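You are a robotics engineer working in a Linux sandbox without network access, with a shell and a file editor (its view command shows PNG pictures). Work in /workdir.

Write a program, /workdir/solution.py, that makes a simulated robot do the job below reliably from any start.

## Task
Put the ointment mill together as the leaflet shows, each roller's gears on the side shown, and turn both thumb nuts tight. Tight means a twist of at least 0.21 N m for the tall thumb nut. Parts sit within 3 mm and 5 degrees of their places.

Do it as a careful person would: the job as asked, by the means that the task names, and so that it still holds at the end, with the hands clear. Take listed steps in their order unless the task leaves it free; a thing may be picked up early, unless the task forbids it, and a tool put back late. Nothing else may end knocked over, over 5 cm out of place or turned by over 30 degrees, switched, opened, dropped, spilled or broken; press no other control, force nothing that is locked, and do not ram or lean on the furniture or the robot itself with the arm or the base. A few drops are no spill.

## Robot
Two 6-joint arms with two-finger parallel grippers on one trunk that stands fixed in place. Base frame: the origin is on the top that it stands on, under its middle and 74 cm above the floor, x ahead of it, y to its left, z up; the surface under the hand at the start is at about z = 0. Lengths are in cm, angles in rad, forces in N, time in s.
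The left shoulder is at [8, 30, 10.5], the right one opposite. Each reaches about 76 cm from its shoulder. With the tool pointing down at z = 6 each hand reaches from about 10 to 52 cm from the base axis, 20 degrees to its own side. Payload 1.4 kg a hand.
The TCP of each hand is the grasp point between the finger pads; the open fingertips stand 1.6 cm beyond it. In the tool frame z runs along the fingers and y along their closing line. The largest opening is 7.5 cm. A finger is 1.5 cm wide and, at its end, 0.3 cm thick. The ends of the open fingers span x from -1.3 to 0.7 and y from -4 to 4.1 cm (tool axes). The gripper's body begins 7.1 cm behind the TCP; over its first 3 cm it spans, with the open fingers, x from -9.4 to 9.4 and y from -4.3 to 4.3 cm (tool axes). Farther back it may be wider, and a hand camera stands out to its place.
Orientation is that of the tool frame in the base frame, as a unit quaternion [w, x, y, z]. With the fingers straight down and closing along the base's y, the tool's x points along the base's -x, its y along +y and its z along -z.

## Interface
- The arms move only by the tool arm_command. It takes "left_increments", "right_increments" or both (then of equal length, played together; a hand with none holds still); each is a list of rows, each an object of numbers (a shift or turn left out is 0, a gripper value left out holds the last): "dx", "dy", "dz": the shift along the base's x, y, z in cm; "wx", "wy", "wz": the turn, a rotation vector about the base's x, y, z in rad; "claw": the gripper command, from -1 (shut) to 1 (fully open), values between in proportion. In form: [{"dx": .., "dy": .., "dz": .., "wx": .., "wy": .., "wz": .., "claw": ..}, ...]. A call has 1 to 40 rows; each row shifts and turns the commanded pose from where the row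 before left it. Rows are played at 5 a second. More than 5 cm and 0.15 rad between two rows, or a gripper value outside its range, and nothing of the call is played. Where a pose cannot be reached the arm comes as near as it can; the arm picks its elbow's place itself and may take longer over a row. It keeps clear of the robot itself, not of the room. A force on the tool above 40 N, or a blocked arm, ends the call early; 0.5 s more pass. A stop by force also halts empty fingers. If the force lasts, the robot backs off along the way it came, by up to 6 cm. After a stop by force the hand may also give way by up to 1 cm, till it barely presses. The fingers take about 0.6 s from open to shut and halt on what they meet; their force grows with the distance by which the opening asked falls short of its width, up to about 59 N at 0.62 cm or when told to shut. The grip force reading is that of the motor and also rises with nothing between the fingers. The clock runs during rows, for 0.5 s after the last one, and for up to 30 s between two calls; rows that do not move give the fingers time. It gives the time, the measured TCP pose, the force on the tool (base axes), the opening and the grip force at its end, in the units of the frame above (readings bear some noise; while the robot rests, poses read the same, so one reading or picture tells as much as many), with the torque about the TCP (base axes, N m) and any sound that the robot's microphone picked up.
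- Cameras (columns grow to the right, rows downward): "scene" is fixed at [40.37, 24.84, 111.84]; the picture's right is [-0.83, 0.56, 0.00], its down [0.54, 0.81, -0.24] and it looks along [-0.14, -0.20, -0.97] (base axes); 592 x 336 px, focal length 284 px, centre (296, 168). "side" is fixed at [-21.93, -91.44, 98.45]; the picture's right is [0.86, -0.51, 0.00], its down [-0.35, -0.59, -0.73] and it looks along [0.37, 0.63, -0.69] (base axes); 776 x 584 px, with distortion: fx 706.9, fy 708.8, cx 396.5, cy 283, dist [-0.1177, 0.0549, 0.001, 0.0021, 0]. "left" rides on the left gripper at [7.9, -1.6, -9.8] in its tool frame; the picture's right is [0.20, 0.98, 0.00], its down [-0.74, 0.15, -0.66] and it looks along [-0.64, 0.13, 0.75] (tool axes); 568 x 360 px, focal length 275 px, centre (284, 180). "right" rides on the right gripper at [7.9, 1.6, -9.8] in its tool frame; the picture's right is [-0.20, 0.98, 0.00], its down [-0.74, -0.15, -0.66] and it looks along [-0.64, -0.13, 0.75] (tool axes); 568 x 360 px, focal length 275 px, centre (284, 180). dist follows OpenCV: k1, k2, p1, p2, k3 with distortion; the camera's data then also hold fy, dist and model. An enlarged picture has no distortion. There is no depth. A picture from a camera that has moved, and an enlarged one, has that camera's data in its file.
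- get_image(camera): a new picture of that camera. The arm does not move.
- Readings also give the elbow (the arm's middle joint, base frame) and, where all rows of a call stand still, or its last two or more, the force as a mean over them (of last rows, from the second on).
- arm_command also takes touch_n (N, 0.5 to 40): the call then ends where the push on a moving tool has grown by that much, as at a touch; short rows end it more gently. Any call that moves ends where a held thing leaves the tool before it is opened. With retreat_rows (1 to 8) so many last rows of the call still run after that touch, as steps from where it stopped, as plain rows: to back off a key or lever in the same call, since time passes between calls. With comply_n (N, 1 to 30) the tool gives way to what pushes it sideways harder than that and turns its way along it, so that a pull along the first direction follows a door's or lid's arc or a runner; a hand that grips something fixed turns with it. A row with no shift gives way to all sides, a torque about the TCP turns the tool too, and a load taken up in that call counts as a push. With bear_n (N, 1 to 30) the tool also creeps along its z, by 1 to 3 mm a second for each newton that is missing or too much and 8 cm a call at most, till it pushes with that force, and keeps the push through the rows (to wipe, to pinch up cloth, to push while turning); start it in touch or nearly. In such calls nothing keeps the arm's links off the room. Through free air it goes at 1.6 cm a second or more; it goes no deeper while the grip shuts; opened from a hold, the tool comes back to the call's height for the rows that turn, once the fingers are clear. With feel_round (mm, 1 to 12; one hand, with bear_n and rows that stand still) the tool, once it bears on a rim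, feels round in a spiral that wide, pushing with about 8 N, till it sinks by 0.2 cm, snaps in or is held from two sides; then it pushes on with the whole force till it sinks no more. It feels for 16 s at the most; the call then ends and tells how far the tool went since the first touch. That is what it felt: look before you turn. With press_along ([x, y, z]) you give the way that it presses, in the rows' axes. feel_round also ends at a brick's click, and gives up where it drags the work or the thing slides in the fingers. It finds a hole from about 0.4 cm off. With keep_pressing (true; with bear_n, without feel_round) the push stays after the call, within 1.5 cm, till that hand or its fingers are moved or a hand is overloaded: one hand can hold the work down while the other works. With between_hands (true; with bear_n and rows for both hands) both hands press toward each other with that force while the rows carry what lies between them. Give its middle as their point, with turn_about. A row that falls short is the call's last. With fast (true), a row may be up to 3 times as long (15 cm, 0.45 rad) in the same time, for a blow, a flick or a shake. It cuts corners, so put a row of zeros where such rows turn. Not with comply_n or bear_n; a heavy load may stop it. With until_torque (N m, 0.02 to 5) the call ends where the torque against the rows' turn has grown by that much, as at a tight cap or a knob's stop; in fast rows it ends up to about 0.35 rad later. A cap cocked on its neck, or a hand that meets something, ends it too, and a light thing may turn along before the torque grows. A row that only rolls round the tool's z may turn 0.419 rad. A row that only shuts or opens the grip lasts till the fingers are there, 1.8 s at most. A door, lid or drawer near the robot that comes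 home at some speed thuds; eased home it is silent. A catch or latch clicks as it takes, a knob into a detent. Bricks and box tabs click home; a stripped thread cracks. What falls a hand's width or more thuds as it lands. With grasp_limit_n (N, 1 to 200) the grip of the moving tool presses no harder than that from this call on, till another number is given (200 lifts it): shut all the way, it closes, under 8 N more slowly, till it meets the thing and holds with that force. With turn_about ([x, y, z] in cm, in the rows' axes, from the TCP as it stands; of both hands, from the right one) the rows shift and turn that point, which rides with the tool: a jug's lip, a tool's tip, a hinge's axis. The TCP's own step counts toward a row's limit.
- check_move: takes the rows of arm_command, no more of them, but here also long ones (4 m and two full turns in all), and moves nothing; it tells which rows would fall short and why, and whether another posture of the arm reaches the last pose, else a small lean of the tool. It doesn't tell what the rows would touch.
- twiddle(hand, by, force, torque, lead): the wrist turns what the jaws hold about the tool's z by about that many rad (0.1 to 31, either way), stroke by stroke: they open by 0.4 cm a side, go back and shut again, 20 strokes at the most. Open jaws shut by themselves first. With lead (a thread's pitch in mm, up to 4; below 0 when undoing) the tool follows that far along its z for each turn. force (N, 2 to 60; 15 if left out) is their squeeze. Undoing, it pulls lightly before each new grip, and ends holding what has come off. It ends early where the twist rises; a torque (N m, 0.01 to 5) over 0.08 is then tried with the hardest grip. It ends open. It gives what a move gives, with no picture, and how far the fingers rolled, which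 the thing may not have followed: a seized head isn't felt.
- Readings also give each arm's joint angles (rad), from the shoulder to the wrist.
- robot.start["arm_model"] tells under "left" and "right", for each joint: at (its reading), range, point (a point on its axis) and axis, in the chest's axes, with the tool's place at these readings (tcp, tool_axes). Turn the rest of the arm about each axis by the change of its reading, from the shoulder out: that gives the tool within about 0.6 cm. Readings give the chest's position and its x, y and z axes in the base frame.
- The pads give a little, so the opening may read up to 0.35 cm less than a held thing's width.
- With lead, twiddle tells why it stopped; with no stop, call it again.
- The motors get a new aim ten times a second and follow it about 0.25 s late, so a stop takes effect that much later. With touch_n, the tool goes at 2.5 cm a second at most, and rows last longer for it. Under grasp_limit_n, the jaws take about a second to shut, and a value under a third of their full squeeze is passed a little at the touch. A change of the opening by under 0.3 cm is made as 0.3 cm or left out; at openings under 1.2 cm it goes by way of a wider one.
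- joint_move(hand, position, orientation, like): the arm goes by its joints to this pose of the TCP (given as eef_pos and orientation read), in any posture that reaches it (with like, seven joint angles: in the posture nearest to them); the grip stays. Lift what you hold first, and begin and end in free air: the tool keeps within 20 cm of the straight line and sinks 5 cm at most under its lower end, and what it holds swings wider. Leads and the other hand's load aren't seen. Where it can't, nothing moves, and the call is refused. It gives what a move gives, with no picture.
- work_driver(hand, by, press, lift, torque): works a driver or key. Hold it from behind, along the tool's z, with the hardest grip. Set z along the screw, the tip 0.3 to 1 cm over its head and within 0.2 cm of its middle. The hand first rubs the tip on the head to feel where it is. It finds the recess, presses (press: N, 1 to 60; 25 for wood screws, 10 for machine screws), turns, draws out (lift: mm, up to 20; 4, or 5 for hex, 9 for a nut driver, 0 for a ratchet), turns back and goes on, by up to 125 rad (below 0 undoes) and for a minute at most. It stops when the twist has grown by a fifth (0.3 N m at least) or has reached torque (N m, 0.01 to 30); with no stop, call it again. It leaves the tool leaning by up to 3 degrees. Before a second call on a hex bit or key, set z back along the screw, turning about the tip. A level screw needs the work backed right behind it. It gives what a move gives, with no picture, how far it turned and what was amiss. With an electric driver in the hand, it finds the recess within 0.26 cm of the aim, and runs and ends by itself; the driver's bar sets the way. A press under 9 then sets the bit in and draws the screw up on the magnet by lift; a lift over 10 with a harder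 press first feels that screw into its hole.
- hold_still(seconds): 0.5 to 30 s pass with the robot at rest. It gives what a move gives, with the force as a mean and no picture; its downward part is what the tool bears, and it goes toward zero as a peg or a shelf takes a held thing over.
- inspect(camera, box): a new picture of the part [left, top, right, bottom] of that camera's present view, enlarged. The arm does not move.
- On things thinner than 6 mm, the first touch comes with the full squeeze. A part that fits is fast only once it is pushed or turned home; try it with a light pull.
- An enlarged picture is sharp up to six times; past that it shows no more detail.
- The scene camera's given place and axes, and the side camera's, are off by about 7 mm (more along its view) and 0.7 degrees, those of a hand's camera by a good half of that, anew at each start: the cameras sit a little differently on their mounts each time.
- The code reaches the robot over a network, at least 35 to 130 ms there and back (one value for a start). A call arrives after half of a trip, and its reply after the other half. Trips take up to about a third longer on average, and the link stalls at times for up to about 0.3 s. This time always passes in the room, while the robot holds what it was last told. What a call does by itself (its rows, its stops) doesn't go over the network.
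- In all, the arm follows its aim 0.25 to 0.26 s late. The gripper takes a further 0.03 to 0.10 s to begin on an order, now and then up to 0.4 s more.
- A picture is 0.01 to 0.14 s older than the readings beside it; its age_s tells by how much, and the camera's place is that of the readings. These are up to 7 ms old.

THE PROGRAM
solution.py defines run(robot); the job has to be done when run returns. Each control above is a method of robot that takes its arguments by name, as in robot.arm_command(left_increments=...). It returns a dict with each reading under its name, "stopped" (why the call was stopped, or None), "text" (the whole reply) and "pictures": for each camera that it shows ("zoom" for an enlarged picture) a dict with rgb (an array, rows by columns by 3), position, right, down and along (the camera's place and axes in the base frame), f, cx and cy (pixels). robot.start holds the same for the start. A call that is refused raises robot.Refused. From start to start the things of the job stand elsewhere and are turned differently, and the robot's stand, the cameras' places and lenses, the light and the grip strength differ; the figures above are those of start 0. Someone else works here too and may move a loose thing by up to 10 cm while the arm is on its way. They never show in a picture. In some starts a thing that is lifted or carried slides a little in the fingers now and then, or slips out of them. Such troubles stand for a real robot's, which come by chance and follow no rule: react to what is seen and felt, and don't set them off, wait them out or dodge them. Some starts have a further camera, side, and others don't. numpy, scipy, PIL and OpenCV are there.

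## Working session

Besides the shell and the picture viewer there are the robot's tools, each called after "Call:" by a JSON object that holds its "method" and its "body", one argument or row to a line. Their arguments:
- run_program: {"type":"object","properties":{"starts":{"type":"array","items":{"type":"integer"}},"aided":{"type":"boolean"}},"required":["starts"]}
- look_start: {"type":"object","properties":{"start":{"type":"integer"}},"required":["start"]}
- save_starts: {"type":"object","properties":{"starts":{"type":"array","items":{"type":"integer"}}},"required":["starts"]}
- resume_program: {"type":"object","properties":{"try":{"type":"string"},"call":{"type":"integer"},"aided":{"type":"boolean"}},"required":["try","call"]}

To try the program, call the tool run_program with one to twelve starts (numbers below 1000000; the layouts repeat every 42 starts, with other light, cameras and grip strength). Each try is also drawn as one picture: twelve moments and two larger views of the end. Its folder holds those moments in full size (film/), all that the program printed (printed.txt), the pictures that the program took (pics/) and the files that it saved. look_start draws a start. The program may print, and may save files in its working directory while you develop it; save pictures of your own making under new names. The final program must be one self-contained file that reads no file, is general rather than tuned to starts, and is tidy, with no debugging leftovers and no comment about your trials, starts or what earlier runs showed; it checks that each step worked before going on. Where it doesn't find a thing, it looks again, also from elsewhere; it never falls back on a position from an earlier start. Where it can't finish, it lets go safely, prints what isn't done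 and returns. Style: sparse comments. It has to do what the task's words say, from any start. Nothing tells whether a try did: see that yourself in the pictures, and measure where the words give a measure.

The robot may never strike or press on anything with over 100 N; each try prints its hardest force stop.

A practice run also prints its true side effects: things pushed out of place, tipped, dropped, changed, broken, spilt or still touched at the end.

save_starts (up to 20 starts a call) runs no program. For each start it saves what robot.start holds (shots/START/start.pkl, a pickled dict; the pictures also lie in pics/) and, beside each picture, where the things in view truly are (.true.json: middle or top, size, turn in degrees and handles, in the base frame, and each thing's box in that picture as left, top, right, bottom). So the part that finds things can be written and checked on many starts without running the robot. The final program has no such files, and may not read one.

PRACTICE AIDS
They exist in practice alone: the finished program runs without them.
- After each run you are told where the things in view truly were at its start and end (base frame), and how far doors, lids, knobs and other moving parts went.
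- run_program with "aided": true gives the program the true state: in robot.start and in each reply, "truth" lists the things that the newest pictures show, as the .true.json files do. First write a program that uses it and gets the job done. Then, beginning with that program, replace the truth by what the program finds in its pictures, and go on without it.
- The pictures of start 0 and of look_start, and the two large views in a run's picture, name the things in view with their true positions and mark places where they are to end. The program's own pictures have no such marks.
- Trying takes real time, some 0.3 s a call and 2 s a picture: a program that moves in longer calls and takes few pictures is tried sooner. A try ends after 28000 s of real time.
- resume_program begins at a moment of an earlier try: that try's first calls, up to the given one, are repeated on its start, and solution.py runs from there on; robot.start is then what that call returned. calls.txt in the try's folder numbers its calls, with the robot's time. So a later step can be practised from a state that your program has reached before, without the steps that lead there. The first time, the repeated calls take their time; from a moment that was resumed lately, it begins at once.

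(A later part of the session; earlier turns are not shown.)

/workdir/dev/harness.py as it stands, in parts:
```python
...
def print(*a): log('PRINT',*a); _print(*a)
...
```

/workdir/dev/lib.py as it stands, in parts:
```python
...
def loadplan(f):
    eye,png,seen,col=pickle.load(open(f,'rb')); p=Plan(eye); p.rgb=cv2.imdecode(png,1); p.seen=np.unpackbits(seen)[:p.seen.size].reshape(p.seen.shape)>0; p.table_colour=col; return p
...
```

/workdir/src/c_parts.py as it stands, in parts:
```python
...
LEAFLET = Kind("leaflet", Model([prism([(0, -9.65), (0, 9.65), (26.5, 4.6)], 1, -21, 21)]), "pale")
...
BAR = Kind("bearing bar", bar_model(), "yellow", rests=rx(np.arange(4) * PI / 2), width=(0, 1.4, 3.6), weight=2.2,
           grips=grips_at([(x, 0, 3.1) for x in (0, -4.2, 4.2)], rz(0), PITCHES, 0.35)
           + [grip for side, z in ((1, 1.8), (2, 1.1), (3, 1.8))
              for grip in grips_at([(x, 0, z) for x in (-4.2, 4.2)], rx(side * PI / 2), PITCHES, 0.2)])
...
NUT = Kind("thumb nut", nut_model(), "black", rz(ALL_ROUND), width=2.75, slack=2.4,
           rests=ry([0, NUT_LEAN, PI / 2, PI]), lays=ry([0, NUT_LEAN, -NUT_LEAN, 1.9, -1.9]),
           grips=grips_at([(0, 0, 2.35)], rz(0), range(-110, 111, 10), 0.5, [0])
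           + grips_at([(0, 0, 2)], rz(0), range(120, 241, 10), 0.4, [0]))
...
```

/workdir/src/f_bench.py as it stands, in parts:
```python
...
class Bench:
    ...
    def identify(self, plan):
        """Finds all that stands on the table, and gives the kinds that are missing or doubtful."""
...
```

```bash
cd /workdir/dev && cat t5.py | head -50; (OMP_NUM_THREADS=1 python t5.py $(seq 0 20) > /tmp/a.txt 2>&1 &  OMP_NUM_THREADS=1 python t5.py $(seq 21 41) > /tmp/b.txt 2>&1; wait); cat /tmp/a.txt /tmp/b.txt | cut -c1-160 | head -50
```

```text
exec(open('/workdir/dev/lib.py').read())
from types import SimpleNamespace as NS
KEY={'frame':FRAME,'leaflet':LEAFLET,'rack':RACK,'red':RED,'yellow':YELLOW,'green':GREEN,'pan':PAN,'chute':CHUTE,'hopper':HOPPER,'bar':BAR,'nut':NUT}
def bench(s):
    j=Job(NS(start=pickle.load(open(f'/workdir/shots/{s}/start.pkl','rb'))))
    for t in truth(s):
        w=t['name'].split(); k=KEY.get(w[0] if w[-1]=='roller' else w[-1])
        if k: j.things.append(Thing(k,shift(*t['centre'][:2],3.9 if k in ROLLERS else 0)@rz(np.radians(t['yaw']+(0 if k in(RACK,*ROLLERS) else 90)))@shift(-k.model.middle[0])))
    j.frame=next(t for t in j.things if t.kind is FRAME); j.plan=Plan(np.array([30,0,120.])); j.plan.seen[:]=True; j.plan.table=j.plan.seen.copy(); j.plan.table[0]=False
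    for a in j.arms: a.read=STANCES[0]*(a.side,1,1,1,1,1)
    return j
def fake(j):
    """plays the plan without a robot"""
    j.trace=''
    def go(a,q):
        o=j.other(a)
        if not o.load and abs(o.q-o.stance()).max()>.1:
            try: j.route(o,o.stance())
            except Trouble: j.trace+='Y'
            o.read=o.stance()
        try: j.route(a,q)
        except Trouble: j.trace+='X'
        a.read=q
    def pick(a,th,g,reach):
        go(a,a.reach(withdrawn(th.T@g))); a.opening=th.kind.width(g); o=j.other(a); g0=g; g=min(th.kind.grips,key=lambda x:norm(x-g))
        a.read=a.reach(shift(*LIFT*(not o.load))@th.T@g0); a.load,a.hold=th,inv(g)
        if o.load: o.load=None; o.opening+=2; o.read=o.reach(withdrawn(o.tool))
        j.trace+='/'*round(norm(gap(g,g0)[3:])/.2)+a.name[0]; return True
    def down(a,T,up=LIFT):
        th,g=a.load,inv(a.hold); go(a,a.reach(shift(*up)@T@g)); a.load=None; th.T=T; a.opening+=th.kind.slack; a.read=a.reach(withdrawn(T@g))
        j.trace+=f"{np.degrees(np.arccos(-(T@g)[2,2])):.0f}"+'_'*int(T[2,2]<.9 and th.kind not in ROLLERS); return th
    def fit(seat,a,T): down(a,T,seat.approach).fitted=True
    def look(a): j.trace+='H'
    j.travel,j.pick,j.put_down,j.fit_in,j.look,j.inspect_load=go,pick,down,fit,look,lambda *a:1
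    return j
def attempt(j,seat):
    j.trace=''
    try: j.bring(seat)
    except Trouble as e:
        j.trace+='FAIL'; th=next(t for t in j.things if t.kind is seat.kind and not t.fitted); th.T=j.frame.T@seat.T; th.fitted=True
        for a in j.arms: a.load=None; a.read=a.stance()
    return j.trace
if __name__=='__main__':
  for s in map(int,sys.argv[1:]):
    j=fake(bench(s)); t0=time.time()
    out=[seat.kind.name.split()[0 if seat.kind in ROLLERS else -1][:3]+':'+attempt(j,seat) for seat in SEATS]
    print(s,j.frame.T[:2,3].round(),f'{time.time()-t0:.0f}s',' '.join(out),flush=True)
0 [30.  5.] 12s pan:r20 red:l21 yel:l55 gre:l45 bar:/r40 bar:r20 hop:r0l20 nut:l20 nut:l30 chu:r30
1 [30. 15.] 11s pan:r30 red:l21 yel:l48 gre:l45 bar:l10 bar:r40 hop:l20 nut:l20 nut:r40 chu:r20l30
2 [30. 15.] 10s pan:r30 red:l21 yel:l48 gre:l45 bar:l40 bar:r40 hop:l50 nut:l20 nut:l20 chu:r20l30
3 [30.  5.] 9s pan:r20 red:l21 yel:l55 gre:l45 bar://l50 bar:r30 hop:r30 nut:l20 nut:l30 chu:r30
4 [30.  5.] 12s pan:r10 red:l21 yel:l54 gre:l45 bar:r0l20 bar:r20 hop:r30 nut:l20 nut:l30 chu:r30
5 [30.  5.] 12s pan:r20 red:l21 yel:l55 gre:l45 bar:r10l30 bar:r20 hop:r30 nut:l20 nut:l30 chu:r30
6 [30. -5.] 11s pan:r20 red:l25 yel:l55 gre:l45 bar:r40 bar:r20 hop:/r20 nut:l20 nut:r30 chu:r10r10
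7 [30.  5.] 11s pan:r20 red:l21 yel:l55 gre:l45 bar:r10l20 bar:r20 hop:r30 nut:l20 nut:l20 chu:r30
8 [30. 10.] 15s pan:r0r20 red:l21 yel:l55 gre:l45 bar:r30l20 bar:r30 hop:r30 nut:l30 nut:l20 chu:r30
9 [30. -5.] 13s pan:r0r10 red:l25 yel:l55 gre:l58 bar:r20 bar:/r20 hop:r20 nut:l20 nut:l30 chu:r10r10
10 [30. 15.] 13s pan:r30 red:l21 yel:l48 gre:l45 bar:l50 bar:r10l20 hop:l10 nut:l20 nut:l0l20 chu:l10r10
11 [ 30. -15.] 9s pan:/r10 red:l33 yel:l55 gre:l46 bar:r20 bar:r30 hop:r10 nut:l40 nut:r10 chu:r30
12 [30.  5.] 12s pan:r10 red:l21 yel:l55 gre:l45 bar://r40 bar:/r20 hop:r30 nut:l20 nut:l20 chu:r20l30
13 [25. 10.] 13s pan:r20 red:l18 yel:l54 gre:l46 bar:r20l30 bar:r20 hop:l20 nut:l20 nut:l20 chu:l0
14 [30.  5.] 12s pan:r10 red:l21 yel:l55 gre:l45 bar:r40 bar://r20 hop:r30 nut:r40 nut:l30 chu:/r10r10
15 [ 30. -15.] 13s pan:r0r10 red:r21 yel:l55 gre:r45 bar:r10 bar:r30r10 hop:r10 nut:l30 nut:l50 chu:r10r30
16 [30. 15.] 13s pan:r20 red:l21 yel:l48 gre:l45 bar:r20l20 bar:r40 hop:l20 nut:l20 nut:l20 chu:r30
17 [ 30. -15.] 10s pan:/r20 red:l33 yel:l55 gre:l46 bar:r20 bar:r10 hop:r10 nut:r20 nut:r20 chu:r20
18 [30.  5.] 11s pan:r20 red:l21 yel:l55 gre:l45 bar:r40 bar:l50 hop:r30 nut:l20 nut:l30 chu:r30
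19 [30. -5.] 13s pan:r20 red:l21 yel:l55 gre:r45 bar:r20 bar:r0r20 hop://r20 nut:l20 nut:l30 chu:r30r10
20 [30. 10.] 18s pan:r20 red:l21 yel:l55 gre:l45 bar:r10l20 bar:r30 hop:r30 nut:l30 nut:l20 chu:r30l30
21 [30. 15.] 17s pan:r0l10 red:l21 yel:l48 gre:l45 bar:r0l10 bar:r40 hop:r40 nut:l20 nut:l30 chu:r10
22 [30.  5.] 13s pan:l20 red:l21 yel:l55 gre:l45 bar:r10l20 bar:r10r20 hop:r30 nut:l20 nut:l30 chu:r30
23 [30. -5.] 9s pan:r10 red:l25 yel:l55 gre:l45 bar:r20 bar:r20 hop:r20 nut:l20 nut:l30 chu:r10r10
24 [30. 15.] 12s pan:l20 red:l21 yel:l48 gre:l45 bar:r0l20 bar:l40 hop:r40 nut:l10 nut:l30 chu:r10l30
25 [30. 15.] 8s pan:l20 red:l21 yel:l48 gre:l45 bar://l10 bar:/r20 hop:/r40 nut:l20 nut:l30 chu:r30
26 [ 30. -15.] 11s pan:r10 red:l33 yel:l55 gre:l46 bar:r0r20 bar:r30 hop:r10 nut:l30 nut:r50 chu:r20
27 [30. 15.] 11s pan:l20 red:l21 yel:l48 gre:l45 bar:r30l10 bar:/r20 hop:r40 nut:l10 nut:l20 chu:l30
28 [30. -5.] 10s pan:r10 red:l25 yel:l55 gre:l45 bar:r30 bar:r10 hop:r20 nut:l20 nut:l30 chu:r20
29 [ 30. -15.] 13s pan:r0r10 red:r21 yel:l55 gre:r45 bar:r0r20 bar:r20 hop:r10 nut:l30 nut:l50 chu:r20
30 [30. 15.] 18s pan:r0l10 red:l21 yel:l48 gre:l45 bar:r0l20 bar:r40 hop:l40 nut:l20 nut:l20 chu:l20r20
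31 [30. 15.] 15s pan:r20 red:l21 yel:l48 gre:l45 bar:r0l20 bar:r10l20 hop:r40 nut:l20 nut:l20 chu:/r10l30
32 [30.  5.] 9s pan:l20 red:l21 yel:l55 gre:l45 bar:r40 bar:r20 hop:r30 nut:l20 nut:l20 chu://r10
33 [25. 15.] 11s pan:l20 red:l21 yel:l48 gre:l45 bar:l10 bar:r30l20 hop:r30 nut:l40 nut:l20 chu:l30
34 [30. 15.] 10s pan:l10 red:l21 yel:l48 gre:l45 bar:l40 bar:r40 hop:r40 nut:l20 nut:l20 chu:r10
35 [30. 15.] 10s pan:l20 red:l21 yel:l48 gre:l45 bar:r0l20 bar:r40 hop://l10 nut:l20 nut:l20 chu://l30
36 [25. 10.] 12s pan:r20r20 red:l21 yel:l54 gre:l46 bar:l20 bar:r20 hop:r30 nut:l20 nut:l20 chu:r30
37 [30. 15.] 16s pan:l20 red:l21 yel:l48 gre:l45 bar:r10l10 bar:/r10l20 hop:l50 nut:l20 nut:l20 chu:l30
38 [30. 15.] 12s pan:l20 red:l21 yel:l48 gre:l45 bar:r0l20 bar:r50 hop:r40 nut:l20 nut:l20 chu:l10r10
39 [30. 15.] 10s pan:l20 red:l21 yel:l48 gre:l45 bar:l30 bar:r40 hop:/l50 nut:l20 nut:l20 chu:r30l30
40 [30. 15.] 12s pan:r30 red:l21 yel:l48 gre:l45 bar:r30l20 bar:l10 hop:r40 nut:l30 nut:l20 chu:l30
41 [30. -5.] 18s pan:r0r10 red:l25 yel:l55 gre:l45 bar:r20 bar:r40r10 hop:r20 nut:l20 nut:l30 chu:r10
```

```bash
cd /workdir && cat > dev/t43.py <<'E'
__name__='x'
exec(open('/workdir/dev/t39.py').read())
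for d in sys.argv[1:]:
    d=d.split('/')[-1]
    fs=[f for f in sorted(glob.glob(f'/workdir/runs/{d}/plan*.pkl')) if int(f[-7:-4])<6]
    if not fs: continue
    p=loadplan(fs[-1]); b=Bench.__new__(Bench); b.things=[];b.known=[];b.frame=None;b.unsteady={BAR,NUT}
    m=b.identify(p); L=[t for t in b.things if t.kind is LEAFLET]
    print(d[-3:],*[k.name for k in m],*[f'{t.T[0,3]:.0f},{t.T[1,3]:.0f},{np.degrees(np.arctan2(t.T[1,0],t.T[0,0])):.0f}' for t in L])
E
time (ls -d runs/04[0-5]* runs/03[4-9]* runs/025* | OMP_NUM_THREADS=1 xargs -P 2 -n 10 python dev/t43.py | sort | paste -sd';')
```

```text
126 65,10,0;127 66,11,1;129 66,3,-1;132 66,5,-0;133 65,6,0;134 66,8,3;135 63,-10,2;138 67,4,-1;140 66,2,-1;141 65,-10,-0;142 67,12,-1;144 67,6,-0;300 65,5,0;301 65,6,0;302 65,9,3;303 62,-11,2;304 65,16,0;305 64,-21,-6;306 68,5,0;307 64,8,0;308 69,5,-1;309 66,-13,-1;310 64,11,-1;311 66,-14,-0;321 bearing bar 64,20,4;324 64,16,-4;325 57,27,2;325 57,27,2;326 63,7,1;327 bearing bar 54,18,-0;328 64,15,-2;329 67,15,-1;330 60,11,2;331 60,4,-4;332 67,9,2;332 68,9,3;333 67,16,-1;334 63,9,4;335 64,-6,1;336 60,9,1;337 66,13,1;338 66,16,-0;339 67,2,-0;340 68,6,-3;341 65,8,3;341 65,8,3;342 67,4,-0;342 67,4,-0;343 66,6,-0;344 65,9,3;345 64,-11,2;345 64,-11,5;346 65,14,0;347 62,-23,-5;347 63,-23,-5;348 67,6,0;349 61,8,0;350 65,3,-1;351 68,-14,-0;352 bearing bar 65,12,-0;353 66,-13,-0;354 68,6,-0;355 62,-8,3;356 60,18,-8;357 66,13,2;358 63,-1,-7;359 68,-8,-0;360 67,17,0;361 66,14,0;362 67,-17,-0;363 63,23,4;364 67,-4,0;377 68,-5,0;378 65,7,1;379 64,14,0;380 66,16,0;381 70,2,-2;382 65,6,-3;383 65,10,3;384 64,5,-0;385 66,4,-0;386 63,7,2;387 66,-11,2;388 66,13,1;389 62,-22,-5;390 66,4,-1
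real	6m22.962s
user	11m58.927s
sys	0m2.294s
```

```bash
cd /workdir && cat src/*.py > solution.py && python -m py_compile solution.py && cp -r src dev/src_046
```

```text
(no output)
```

Call:
{"method": "run_program", "body": {
  "starts": [391,392,393,394,395,396,397,398,399,400,401,402]
}}

```text
start 391: the program ran to its end; ended at 1592 s after 922 calls; force stops 0; side effects: none; picture: runs/046_start391/film.png
truly, at the start (base frame, cm): drip pan middle [38.5, -10.4, 0.9], turned 25.0 degrees; outlet chute middle [42.1, 23.7, 3.3], turned 79.0 degrees; feed hopper middle [21.5, -8.2, 1.9], turned -54.0 degrees; bearing bar middle [54.9, -21.5, 1.8], turned 99.0 degrees; bearing bar middle [23.7, -28.8, 1.8], turned 54.0 degrees; red geared roller middle [26.6, 30.9, 3.9], turned 3.0 degrees; yellow geared roller middle [25.4, 38.4, 3.9], turned 3.0 degrees; green geared roller middle [26.1, 23.4, 3.9], turned 3.0 degrees; tall thumb nut middle [24.9, 51.4, 1.5], turned 163.0 degrees; tall thumb nut middle [39.2, 51.0, 1.5], turned -61.0 degrees; roller draining rack middle [25.6, 33.3, 2.3], turned 3.0 degrees; ointment mill frame middle [25.4, 10.0, 7.2], turned -90.0 degrees; leaflet middle [61.0, 7.4, 13.3], turned -90.0 degrees; batch label box middle [64.9, -48.0, 2.5], turned -102.0 degrees
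truly, at the end (base frame, cm): drip pan middle [27.8, 9.8, 3.9], turned 91.0 degrees; outlet chute middle [18.5, 10.0, 6.3], turned -90.0 degrees; feed hopper middle [30.1, 9.9, 12.6], turned -90.0 degrees; bearing bar middle [27.9, 3.7, 10.9], turned -90.0 degrees; bearing bar middle [27.9, 16.2, 10.9], turned -90.0 degrees; red geared roller middle [32.0, 9.1, 8.5], turned -90.0 degrees; yellow geared roller middle [27.9, 10.0, 8.5], turned -90.0 degrees; green geared roller middle [23.7, 9.9, 8.5], turned -90.0 degrees; tall thumb nut middle [30.0, 3.7, 14.6], turned 38.0 degrees; tall thumb nut middle [30.0, 16.2, 14.6], turned -163.0 degrees
The mill is put together and both thumb nuts are tight.

start 392: the program ran to its end; ended at 1786 s after 954 calls; force stops 0; side effects: none; picture: runs/046_start392/film.png
truly, at the start (base frame, cm): drip pan middle [18.1, -18.1, 0.9], turned -147.0 degrees; outlet chute middle [48.7, -0.5, 3.3], turned 96.0 degrees; feed hopper middle [28.5, -37.5, 1.9], turned 120.0 degrees; bearing bar middle [39.7, -36.8, 1.8], turned 179.0 degrees; bearing bar middle [34.6, -13.2, 1.8], turned -174.0 degrees; red geared roller middle [44.7, 29.5, 3.9], turned -11.0 degrees; yellow geared roller middle [45.2, 37.1, 3.9], turned -11.0 degrees; green geared roller middle [42.5, 22.3, 3.9], turned -11.0 degrees; tall thumb nut middle [14.9, 23.3, 1.5], turned 98.0 degrees; tall thumb nut middle [16.5, 18.3, 1.5], turned 126.0 degrees; roller draining rack middle [44.3, 32.1, 2.3], turned -11.0 degrees; ointment mill frame middle [30.4, 5.0, 7.2], turned -90.0 degrees; leaflet middle [66.9, 3.6, 13.3], turned -91.0 degrees; batch label box middle [69.9, -53.0, 2.5], turned -102.0 degrees
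truly, at the end (base frame, cm): drip pan middle [32.6, 4.8, 3.9], turned -90.0 degrees; outlet chute middle [23.6, 5.0, 6.3], turned -90.0 degrees; feed hopper middle [35.0, 5.0, 12.6], turned -90.0 degrees; bearing bar middle [32.9, 11.3, 10.9], turned -90.0 degrees; bearing bar middle [32.9, -1.3, 10.9], turned -90.0 degrees; red geared roller middle [37.1, 4.2, 8.5], turned -90.0 degrees; yellow geared roller middle [33.0, 5.0, 8.5], turned -90.0 degrees; green geared roller middle [28.7, 5.0, 8.5], turned -90.0 degrees; tall thumb nut middle [35.0, -1.3, 14.6], turned -7.0 degrees; tall thumb nut middle [35.0, 11.2, 14.6], turned 21.0 degrees
The mill is put together and both thumb nuts are tight.

start 393: the program ran to its end; ended at 1845 s after 1046 calls; force stops 0; side effects: none; picture: runs/046_start393/film.png
truly, at the start (base frame, cm): drip pan middle [34.4, -35.0, 0.9], turned 118.0 degrees; outlet chute middle [50.1, -29.7, 3.3], turned 81.0 degrees; feed hopper middle [10.5, -48.6, 1.9], turned -162.0 degrees; bearing bar middle [40.2, -50.0, 1.8], turned 126.0 degrees; bearing bar middle [62.2, -44.1, 1.8], turned 60.0 degrees; red geared roller middle [28.5, 10.6, 3.9], turned -22.0 degrees; yellow geared roller middle [30.4, 17.9, 3.9], turned -22.0 degrees; green geared roller middle [24.9, 3.9, 3.9], turned -22.0 degrees; tall thumb nut middle [45.2, 22.5, 1.5], turned -8.0 degrees; tall thumb nut middle [47.1, 29.0, 1.5], turned 40.0 degrees; roller draining rack middle [28.5, 13.2, 2.3], turned -22.0 degrees; cream base tub middle [69.9, 45.0, 7.0], turned -78.0 degrees; ointment mill frame middle [30.4, -15.0, 7.2], turned -90.0 degrees
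truly, at the end (base frame, cm): drip pan middle [32.7, -15.0, 3.9], turned -90.0 degrees; outlet chute middle [23.5, -15.0, 6.3], turned -90.0 degrees; feed hopper middle [35.0, -15.0, 12.6], turned 90.0 degrees; bearing bar middle [32.9, -21.2, 10.9], turned -90.0 degrees; bearing bar middle [32.9, -8.7, 10.9], turned -90.0 degrees; red geared roller middle [37.1, -16.0, 8.5], turned -90.0 degrees; yellow geared roller middle [32.9, -14.9, 8.5], turned -90.0 degrees; green geared roller middle [28.7, -15.0, 8.5], turned -90.0 degrees; tall thumb nut middle [35.0, -21.3, 14.6], turned -104.0 degrees; tall thumb nut middle [35.0, -8.8, 14.6], turned -59.0 degrees
The mill is put together and both thumb nuts are tight.

start 394: the program ran to its end; ended at 1634 s after 912 calls; force stops 0; side effects: none; picture: runs/046_start394/film.png
truly, at the start (base frame, cm): drip pan middle [13.1, 2.5, 0.9], turned 180.0 degrees; outlet chute middle [40.7, -6.4, 3.3], turned -34.0 degrees; feed hopper middle [23.0, -12.4, 1.9], turned 84.0 degrees; bearing bar middle [34.9, -33.3, 1.8], turned -98.0 degrees; bearing bar middle [56.1, -21.9, 1.8], turned -31.0 degrees; red geared roller middle [34.3, 48.1, 3.9], turned -22.0 degrees; yellow geared roller middle [36.3, 55.4, 3.9], turned -22.0 degrees; green geared roller middle [30.7, 41.4, 3.9], turned -22.0 degrees; tall thumb nut middle [47.2, 14.6, 1.5], turned -120.0 degrees; tall thumb nut middle [46.7, 25.1, 1.5], turned 77.0 degrees; roller draining rack middle [34.4, 50.7, 2.3], turned -22.0 degrees; batch label box middle [69.9, -43.0, 2.5], turned -102.0 degrees; ointment mill frame middle [30.4, 15.0, 7.2], turned -90.0 degrees
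truly, at the end (base frame, cm): drip pan middle [32.6, 15.0, 3.9], turned -91.0 degrees; outlet chute middle [23.5, 15.0, 6.3], turned -90.0 degrees; feed hopper middle [35.0, 15.1, 12.6], turned 90.0 degrees; bearing bar middle [32.9, 8.6, 10.9], turned -89.0 degrees; bearing bar middle [32.9, 21.3, 10.9], turned -90.0 degrees; red geared roller middle [37.2, 14.1, 8.5], turned -90.0 degrees; yellow geared roller middle [33.0, 14.9, 8.5], turned -90.0 degrees; green geared roller middle [28.8, 15.1, 8.5], turned -90.0 degrees; tall thumb nut middle [35.0, 21.3, 14.6], turned -93.0 degrees; tall thumb nut middle [35.0, 8.8, 14.6], turned 21.0 degrees
The mill is put together and both thumb nuts are tight.

start 395: the program ran to its end; ended at 1623 s after 913 calls; force stops 0; side effects: none; picture: runs/046_start395/film.png
truly, at the start (base frame, cm): drip pan middle [45.1, -33.3, 0.9], turned 146.0 degrees; outlet chute middle [44.0, -61.6, 3.3], turned 139.0 degrees; feed hopper middle [17.8, -58.9, 1.9], turned -8.0 degrees; bearing bar middle [16.0, -46.1, 1.8], turned -79.0 degrees; bearing bar middle [30.0, -47.8, 1.8], turned 164.0 degrees; red geared roller middle [34.2, 15.6, 3.9], turned 6.0 degrees; yellow geared roller middle [32.6, 23.0, 3.9], turned 6.0 degrees; green geared roller middle [34.0, 8.1, 3.9], turned 6.0 degrees; tall thumb nut middle [51.3, -12.5, 1.5], turned 178.0 degrees; tall thumb nut middle [44.9, -5.2, 1.5], turned -149.0 degrees; roller draining rack middle [33.0, 18.0, 2.3], turned 6.0 degrees; ointment mill frame middle [30.4, -15.0, 7.2], turned -90.0 degrees; leaflet middle [66.3, -15.0, 13.3], turned -90.0 degrees; cream base tub middle [69.9, 45.0, 7.0], turned -78.0 degrees
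truly, at the end (base frame, cm): drip pan middle [32.7, -15.2, 3.9], turned -91.0 degrees; outlet chute middle [23.5, -14.9, 6.3], turned -90.0 degrees; feed hopper middle [35.0, -14.9, 12.6], turned 90.0 degrees; bearing bar middle [32.9, -21.3, 10.9], turned -90.0 degrees; bearing bar middle [32.8, -8.7, 10.9], turned -90.0 degrees; red geared roller middle [37.1, -15.9, 8.5], turned -90.0 degrees; yellow geared roller middle [32.9, -15.0, 8.5], turned -90.0 degrees; green geared roller middle [28.6, -15.1, 8.5], turned -90.0 degrees; tall thumb nut middle [35.0, -21.2, 14.6], turned 106.0 degrees; tall thumb nut middle [35.0, -8.7, 14.6], turned -147.0 degrees
The mill is put together and both thumb nuts are tight.

start 396: the program ran to its end; ended at 1657 s after 946 calls; force stops 0; side effects: none; picture: runs/046_start396/film.png
truly, at the start (base frame, cm): drip pan middle [23.6, -14.5, 0.9], turned -173.0 degrees; outlet chute middle [41.5, -17.2, 3.3], turned -91.0 degrees; feed hopper middle [20.7, -34.0, 1.9], turned 94.0 degrees; bearing bar middle [42.5, -37.4, 1.8], turned -90.0 degrees; bearing bar middle [52.4, -8.8, 1.8], turned -167.0 degrees; red geared roller middle [34.9, 28.8, 3.9], turned -20.0 degrees; yellow geared roller middle [36.6, 36.1, 3.9], turned -20.0 degrees; green geared roller middle [31.5, 22.0, 3.9], turned -20.0 degrees; tall thumb nut middle [30.4, 52.3, 1.5], turned -72.0 degrees; tall thumb nut middle [54.1, 45.3, 1.5], turned 91.0 degrees; roller draining rack middle [34.9, 31.4, 2.3], turned -20.0 degrees; ointment mill frame middle [30.4, 5.0, 7.2], turned -90.0 degrees; leaflet middle [66.3, 5.0, 13.3], turned -90.0 degrees; batch label box middle [69.9, -53.0, 2.5], turned -102.0 degrees
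truly, at the end (base frame, cm): drip pan middle [32.8, 4.8, 3.9], turned -90.0 degrees; outlet chute middle [23.6, 5.0, 6.3], turned -90.0 degrees; feed hopper middle [35.0, 5.1, 12.6], turned -90.0 degrees; bearing bar middle [32.9, 11.2, 10.9], turned -90.0 degrees; bearing bar middle [32.9, -1.2, 10.9], turned -90.0 degrees; red geared roller middle [37.1, 4.2, 8.5], turned -90.0 degrees; yellow geared roller middle [32.9, 5.0, 8.5], turned -90.0 degrees; green geared roller middle [28.7, 5.0, 8.5], turned -90.0 degrees; tall thumb nut middle [35.0, -1.2, 14.6], turned 173.0 degrees; tall thumb nut middle [35.0, 11.3, 14.6], turned -1.0 degrees
The mill is put together and both thumb nuts are tight.

start 397: the program ran to its end; ended at 1773 s after 982 calls; force stops 0; side effects: none; picture: runs/046_start397/film.png
truly, at the start (base frame, cm): drip pan middle [40.7, -25.1, 0.9], turned -151.0 degrees; outlet chute middle [55.3, -47.4, 3.3], turned 104.0 degrees; feed hopper middle [21.5, -37.9, 1.9], turned 175.0 degrees; bearing bar middle [16.9, -52.2, 1.8], turned 24.0 degrees; bearing bar middle [42.0, -45.9, 1.8], turned 14.0 degrees; red geared roller middle [30.9, 19.4, 3.9], turned -14.0 degrees; yellow geared roller middle [31.8, 26.9, 3.9], turned -14.0 degrees; green geared roller middle [28.2, 12.3, 3.9], turned -14.0 degrees; tall thumb nut middle [46.0, 15.0, 1.5], turned -53.0 degrees; tall thumb nut middle [41.8, 42.5, 1.5], turned -67.0 degrees; roller draining rack middle [30.6, 22.0, 2.3], turned -14.0 degrees; ointment mill frame middle [30.4, -5.0, 7.2], turned -90.0 degrees; cream base tub middle [69.9, 55.0, 7.0], turned -78.0 degrees; leaflet middle [61.1, -9.3, 13.3], turned -88.0 degrees
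truly, at the end (base frame, cm): drip pan middle [32.7, -5.2, 3.9], turned -90.0 degrees; outlet chute middle [23.5, -4.9, 6.3], turned -90.0 degrees; feed hopper middle [35.0, -4.9, 12.6], turned -90.0 degrees; bearing bar middle [32.8, -11.2, 10.9], turned -90.0 degrees; bearing bar middle [32.8, 1.3, 10.9], turned -90.0 degrees; red geared roller middle [37.0, -5.8, 8.5], turned -90.0 degrees; yellow geared roller middle [32.9, -4.9, 8.5], turned -90.0 degrees; green geared roller middle [28.8, -5.0, 8.5], turned -90.0 degrees; tall thumb nut middle [35.0, 1.3, 14.6], turned -100.0 degrees; tall thumb nut middle [35.0, -11.2, 14.6], turned 173.0 degrees
The mill is put together and both thumb nuts are tight.

start 398: the program ran to its end; ended at 1760 s after 999 calls; force stops 0; side effects: none; picture: runs/046_start398/film.png
truly, at the start (base frame, cm): drip pan middle [37.5, -12.6, 0.9], turned 175.0 degrees; outlet chute middle [59.9, -19.3, 3.3], turned 104.0 degrees; feed hopper middle [18.1, -11.1, 1.9], turned -175.0 degrees; bearing bar middle [29.4, -36.2, 1.8], turned 144.0 degrees; bearing bar middle [40.3, -31.6, 1.8], turned -173.0 degrees; red geared roller middle [25.5, 39.0, 3.9], turned -1.0 degrees; yellow geared roller middle [24.7, 46.5, 3.9], turned -1.0 degrees; green geared roller middle [24.5, 31.5, 3.9], turned -1.0 degrees; tall thumb nut middle [27.9, 23.0, 1.5], turned 2.0 degrees; tall thumb nut middle [40.5, 27.6, 1.5], turned 10.0 degrees; leaflet middle [58.2, 17.9, 13.3], turned -98.0 degrees; roller draining rack middle [24.6, 41.5, 2.3], turned -1.0 degrees; ointment mill frame middle [30.4, 10.0, 7.2], turned -90.0 degrees; batch label box middle [69.9, -48.0, 2.5], turned -102.0 degrees
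truly, at the end (base frame, cm): drip pan middle [32.7, 9.8, 3.9], turned -90.0 degrees; outlet chute middle [23.5, 10.1, 6.3], turned -90.0 degrees; feed hopper middle [35.1, 10.1, 12.6], turned -90.0 degrees; bearing bar middle [32.9, 3.7, 10.9], turned -90.0 degrees; bearing bar middle [32.9, 16.2, 10.9], turned -91.0 degrees; red geared roller middle [37.1, 9.0, 8.5], turned -90.0 degrees; yellow geared roller middle [32.9, 9.9, 8.5], turned -90.0 degrees; green geared roller middle [28.6, 10.1, 8.5], turned -90.0 degrees; tall thumb nut middle [35.0, 3.7, 14.6], turned -3.0 degrees; tall thumb nut middle [35.0, 16.2, 14.6], turned -41.0 degrees; roller draining rack middle [24.6, 41.5, 2.3], turned -1.0 degrees
The mill is put together and both thumb nuts are tight.

start 399: the program ran to its end; ended at 1756 s after 982 calls; force stops 0; side effects: none; picture: runs/046_start399/film.png
truly, at the start (base frame, cm): drip pan middle [14.4, -6.1, 0.9], turned -100.0 degrees; outlet chute middle [37.2, -9.2, 3.3], turned 154.0 degrees; feed hopper middle [22.9, -30.9, 1.9], turned -62.0 degrees; bearing bar middle [35.6, -23.0, 1.8], turned 20.0 degrees; bearing bar middle [54.7, -18.2, 1.8], turned -37.0 degrees; red geared roller middle [39.1, 40.7, 3.9], turned 13.0 degrees; yellow geared roller middle [36.6, 47.8, 3.9], turned 13.0 degrees; green geared roller middle [39.9, 33.2, 3.9], turned 13.0 degrees; tall thumb nut middle [36.9, 63.9, 1.5], turned -168.0 degrees; tall thumb nut middle [52.1, 57.7, 1.5], turned 146.0 degrees; roller draining rack middle [37.7, 42.9, 2.3], turned 13.0 degrees; ointment mill frame middle [30.4, 15.0, 7.2], turned -90.0 degrees; leaflet middle [64.8, 13.4, 13.3], turned -88.0 degrees; batch label box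 middle [69.9, -43.0, 2.5], turned -102.0 degrees
truly, at the end (base frame, cm): drip pan middle [32.6, 15.1, 3.9], turned -89.0 degrees; outlet chute middle [23.6, 15.1, 6.3], turned -90.0 degrees; feed hopper middle [35.0, 15.0, 12.6], turned 90.0 degrees; bearing bar middle [33.0, 8.8, 10.9], turned -90.0 degrees; bearing bar middle [32.9, 21.2, 10.9], turned -90.0 degrees; red geared roller middle [37.0, 14.0, 8.5], turned -90.0 degrees; yellow geared roller middle [33.0, 15.0, 8.5], turned -90.0 degrees; green geared roller middle [28.8, 15.0, 8.5], turned -90.0 degrees; tall thumb nut middle [35.0, 8.8, 14.6], turned 87.0 degrees; tall thumb nut middle [35.0, 21.3, 14.6], turned 64.0 degrees
The mill is put together and both thumb nuts are tight.

start 400: the program ran to its end; ended at 2297 s after 1470 calls; force stops 0; side effects: none; picture: runs/046_start400/film.png
truly, at the start (base frame, cm): drip pan middle [25.1, -17.5, 0.9], turned 67.0 degrees; outlet chute middle [42.6, -15.0, 3.3], turned -87.0 degrees; feed hopper middle [27.1, -38.2, 1.9], turned -42.0 degrees; bearing bar middle [36.0, -11.6, 1.8], turned -172.0 degrees; bearing bar middle [47.7, -31.1, 1.8], turned 139.0 degrees; red geared roller middle [29.3, 32.1, 3.9], turned -3.0 degrees; yellow geared roller middle [28.9, 39.6, 3.9], turned -3.0 degrees; green geared roller middle [28.0, 24.7, 3.9], turned -3.0 degrees; tall thumb nut middle [25.6, 57.5, 1.5], turned 97.0 degrees; tall thumb nut middle [55.0, 38.1, 1.5], turned -112.0 degrees; roller draining rack middle [28.6, 34.6, 2.3], turned -3.0 degrees; ointment mill frame middle [30.4, 5.0, 7.2], turned -90.0 degrees; leaflet middle [62.3, -1.8, 13.3], turned -97.0 degrees; batch label box middle [69.9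, -53.0, 2.5], turned -102.0 degrees
truly, at the end (base frame, cm): drip pan middle [32.5, 4.9, 3.9], turned 91.0 degrees; outlet chute middle [23.5, 5.0, 6.3], turned -90.0 degrees; feed hopper middle [35.0, 4.9, 12.6], turned 90.0 degrees; bearing bar middle [33.0, 11.2, 10.9], turned -90.0 degrees; bearing bar middle [32.9, -1.3, 10.9], turned -90.0 degrees; red geared roller middle [37.0, 4.0, 8.5], turned -90.0 degrees; yellow geared roller middle [32.9, 5.0, 8.5], turned -90.0 degrees; green geared roller middle [28.8, 5.0, 8.5], turned -90.0 degrees; tall thumb nut middle [35.0, -1.3, 14.6], turned -31.0 degrees; tall thumb nut middle [35.0, 11.2, 14.6], turned 169.0 degrees
The mill is put together and both thumb nuts are tight.

start 401: the program ran to its end; ended at 1604 s after 938 calls; force stops 0; side effects: none; picture: runs/046_start401/film.png
truly, at the start (base frame, cm): drip pan middle [27.7, -27.5, 0.9], turned 138.0 degrees; outlet chute middle [50.8, -35.6, 3.3], turned 98.0 degrees; feed hopper middle [31.4, -54.6, 1.9], turned -136.0 degrees; bearing bar middle [43.4, -33.3, 1.8], turned 173.0 degrees; bearing bar middle [51.4, -51.1, 1.8], turned -142.0 degrees; red geared roller middle [36.7, 19.9, 3.9], turned -3.0 degrees; yellow geared roller middle [36.1, 27.4, 3.9], turned -3.0 degrees; green geared roller middle [35.5, 12.5, 3.9], turned -3.0 degrees; tall thumb nut middle [51.2, 42.5, 1.5], turned 77.0 degrees; tall thumb nut middle [49.1, 12.2, 1.5], turned 110.0 degrees; roller draining rack middle [35.9, 22.4, 2.3], turned -3.0 degrees; ointment mill frame middle [30.4, -5.0, 7.2], turned -90.0 degrees; leaflet middle [67.0, -7.8, 13.3], turned -90.0 degrees; cream base tub middle [69.9, 55.0, 7.0], turned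 -78.0 degrees
truly, at the end (base frame, cm): drip pan middle [32.7, -5.2, 3.9], turned -89.0 degrees; outlet chute middle [23.6, -5.0, 6.3], turned -90.0 degrees; feed hopper middle [35.0, -5.0, 12.6], turned -90.0 degrees; bearing bar middle [32.9, 1.3, 10.9], turned -90.0 degrees; bearing bar middle [32.9, -11.3, 10.9], turned -90.0 degrees; red geared roller middle [37.1, -5.8, 8.5], turned -90.0 degrees; yellow geared roller middle [32.9, -5.1, 8.5], turned -90.0 degrees; green geared roller middle [28.7, -5.0, 8.5], turned -90.0 degrees; tall thumb nut middle [35.0, -11.3, 14.6], turned -33.0 degrees; tall thumb nut middle [35.0, 1.2, 14.6], turned 54.0 degrees
The mill is put together and both thumb nuts are tight.

start 402: the program ran to its end; ended at 2093 s after 1075 calls; force stops 0; side effects: none; picture: runs/046_start402/film.png
truly, at the start (base frame, cm): drip pan middle [26.1, -7.4, 0.9], turned -50.0 degrees; outlet chute middle [47.5, -2.7, 3.3], turned 49.0 degrees; feed hopper middle [48.3, -28.9, 1.9], turned 142.0 degrees; bearing bar middle [36.6, -21.9, 1.8], turned -2.0 degrees; bearing bar middle [30.9, -25.6, 1.8], turned -155.0 degrees; red geared roller middle [31.8, 39.5, 3.9], turned 32.0 degrees; yellow geared roller middle [27.0, 45.4, 3.9], turned 32.0 degrees; green geared roller middle [35.0, 32.7, 3.9], turned 32.0 degrees; tall thumb nut middle [46.6, 22.3, 1.5], turned 11.0 degrees; tall thumb nut middle [58.4, 52.0, 1.5], turned -14.0 degrees; roller draining rack middle [29.7, 41.1, 2.3], turned 32.0 degrees; batch label box middle [69.9, -43.0, 2.5], turned -102.0 degrees; ointment mill frame middle [30.4, 15.0, 7.2], turned -90.0 degrees
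truly, at the end (base frame, cm): drip pan middle [32.6, 14.8, 3.9], turned -90.0 degrees; outlet chute middle [23.6, 15.1, 6.3], turned -90.0 degrees; feed hopper middle [35.0, 15.1, 12.6], turned -90.0 degrees; bearing bar middle [32.9, 21.2, 10.9], turned -90.0 degrees; bearing bar middle [32.9, 8.8, 10.9], turned -90.0 degrees; red geared roller middle [37.0, 14.2, 8.5], turned -90.0 degrees; yellow geared roller middle [32.8, 14.9, 8.5], turned -90.0 degrees; green geared roller middle [28.7, 15.1, 8.5], turned -90.0 degrees; tall thumb nut middle [35.0, 8.8, 14.6], turned -41.0 degrees; tall thumb nut middle [35.0, 21.3, 14.6], turned -86.0 degrees; roller draining rack middle [29.7, 41.2, 2.3], turned 32.0 degrees
The mill is put together and both thumb nuts are tight.
```

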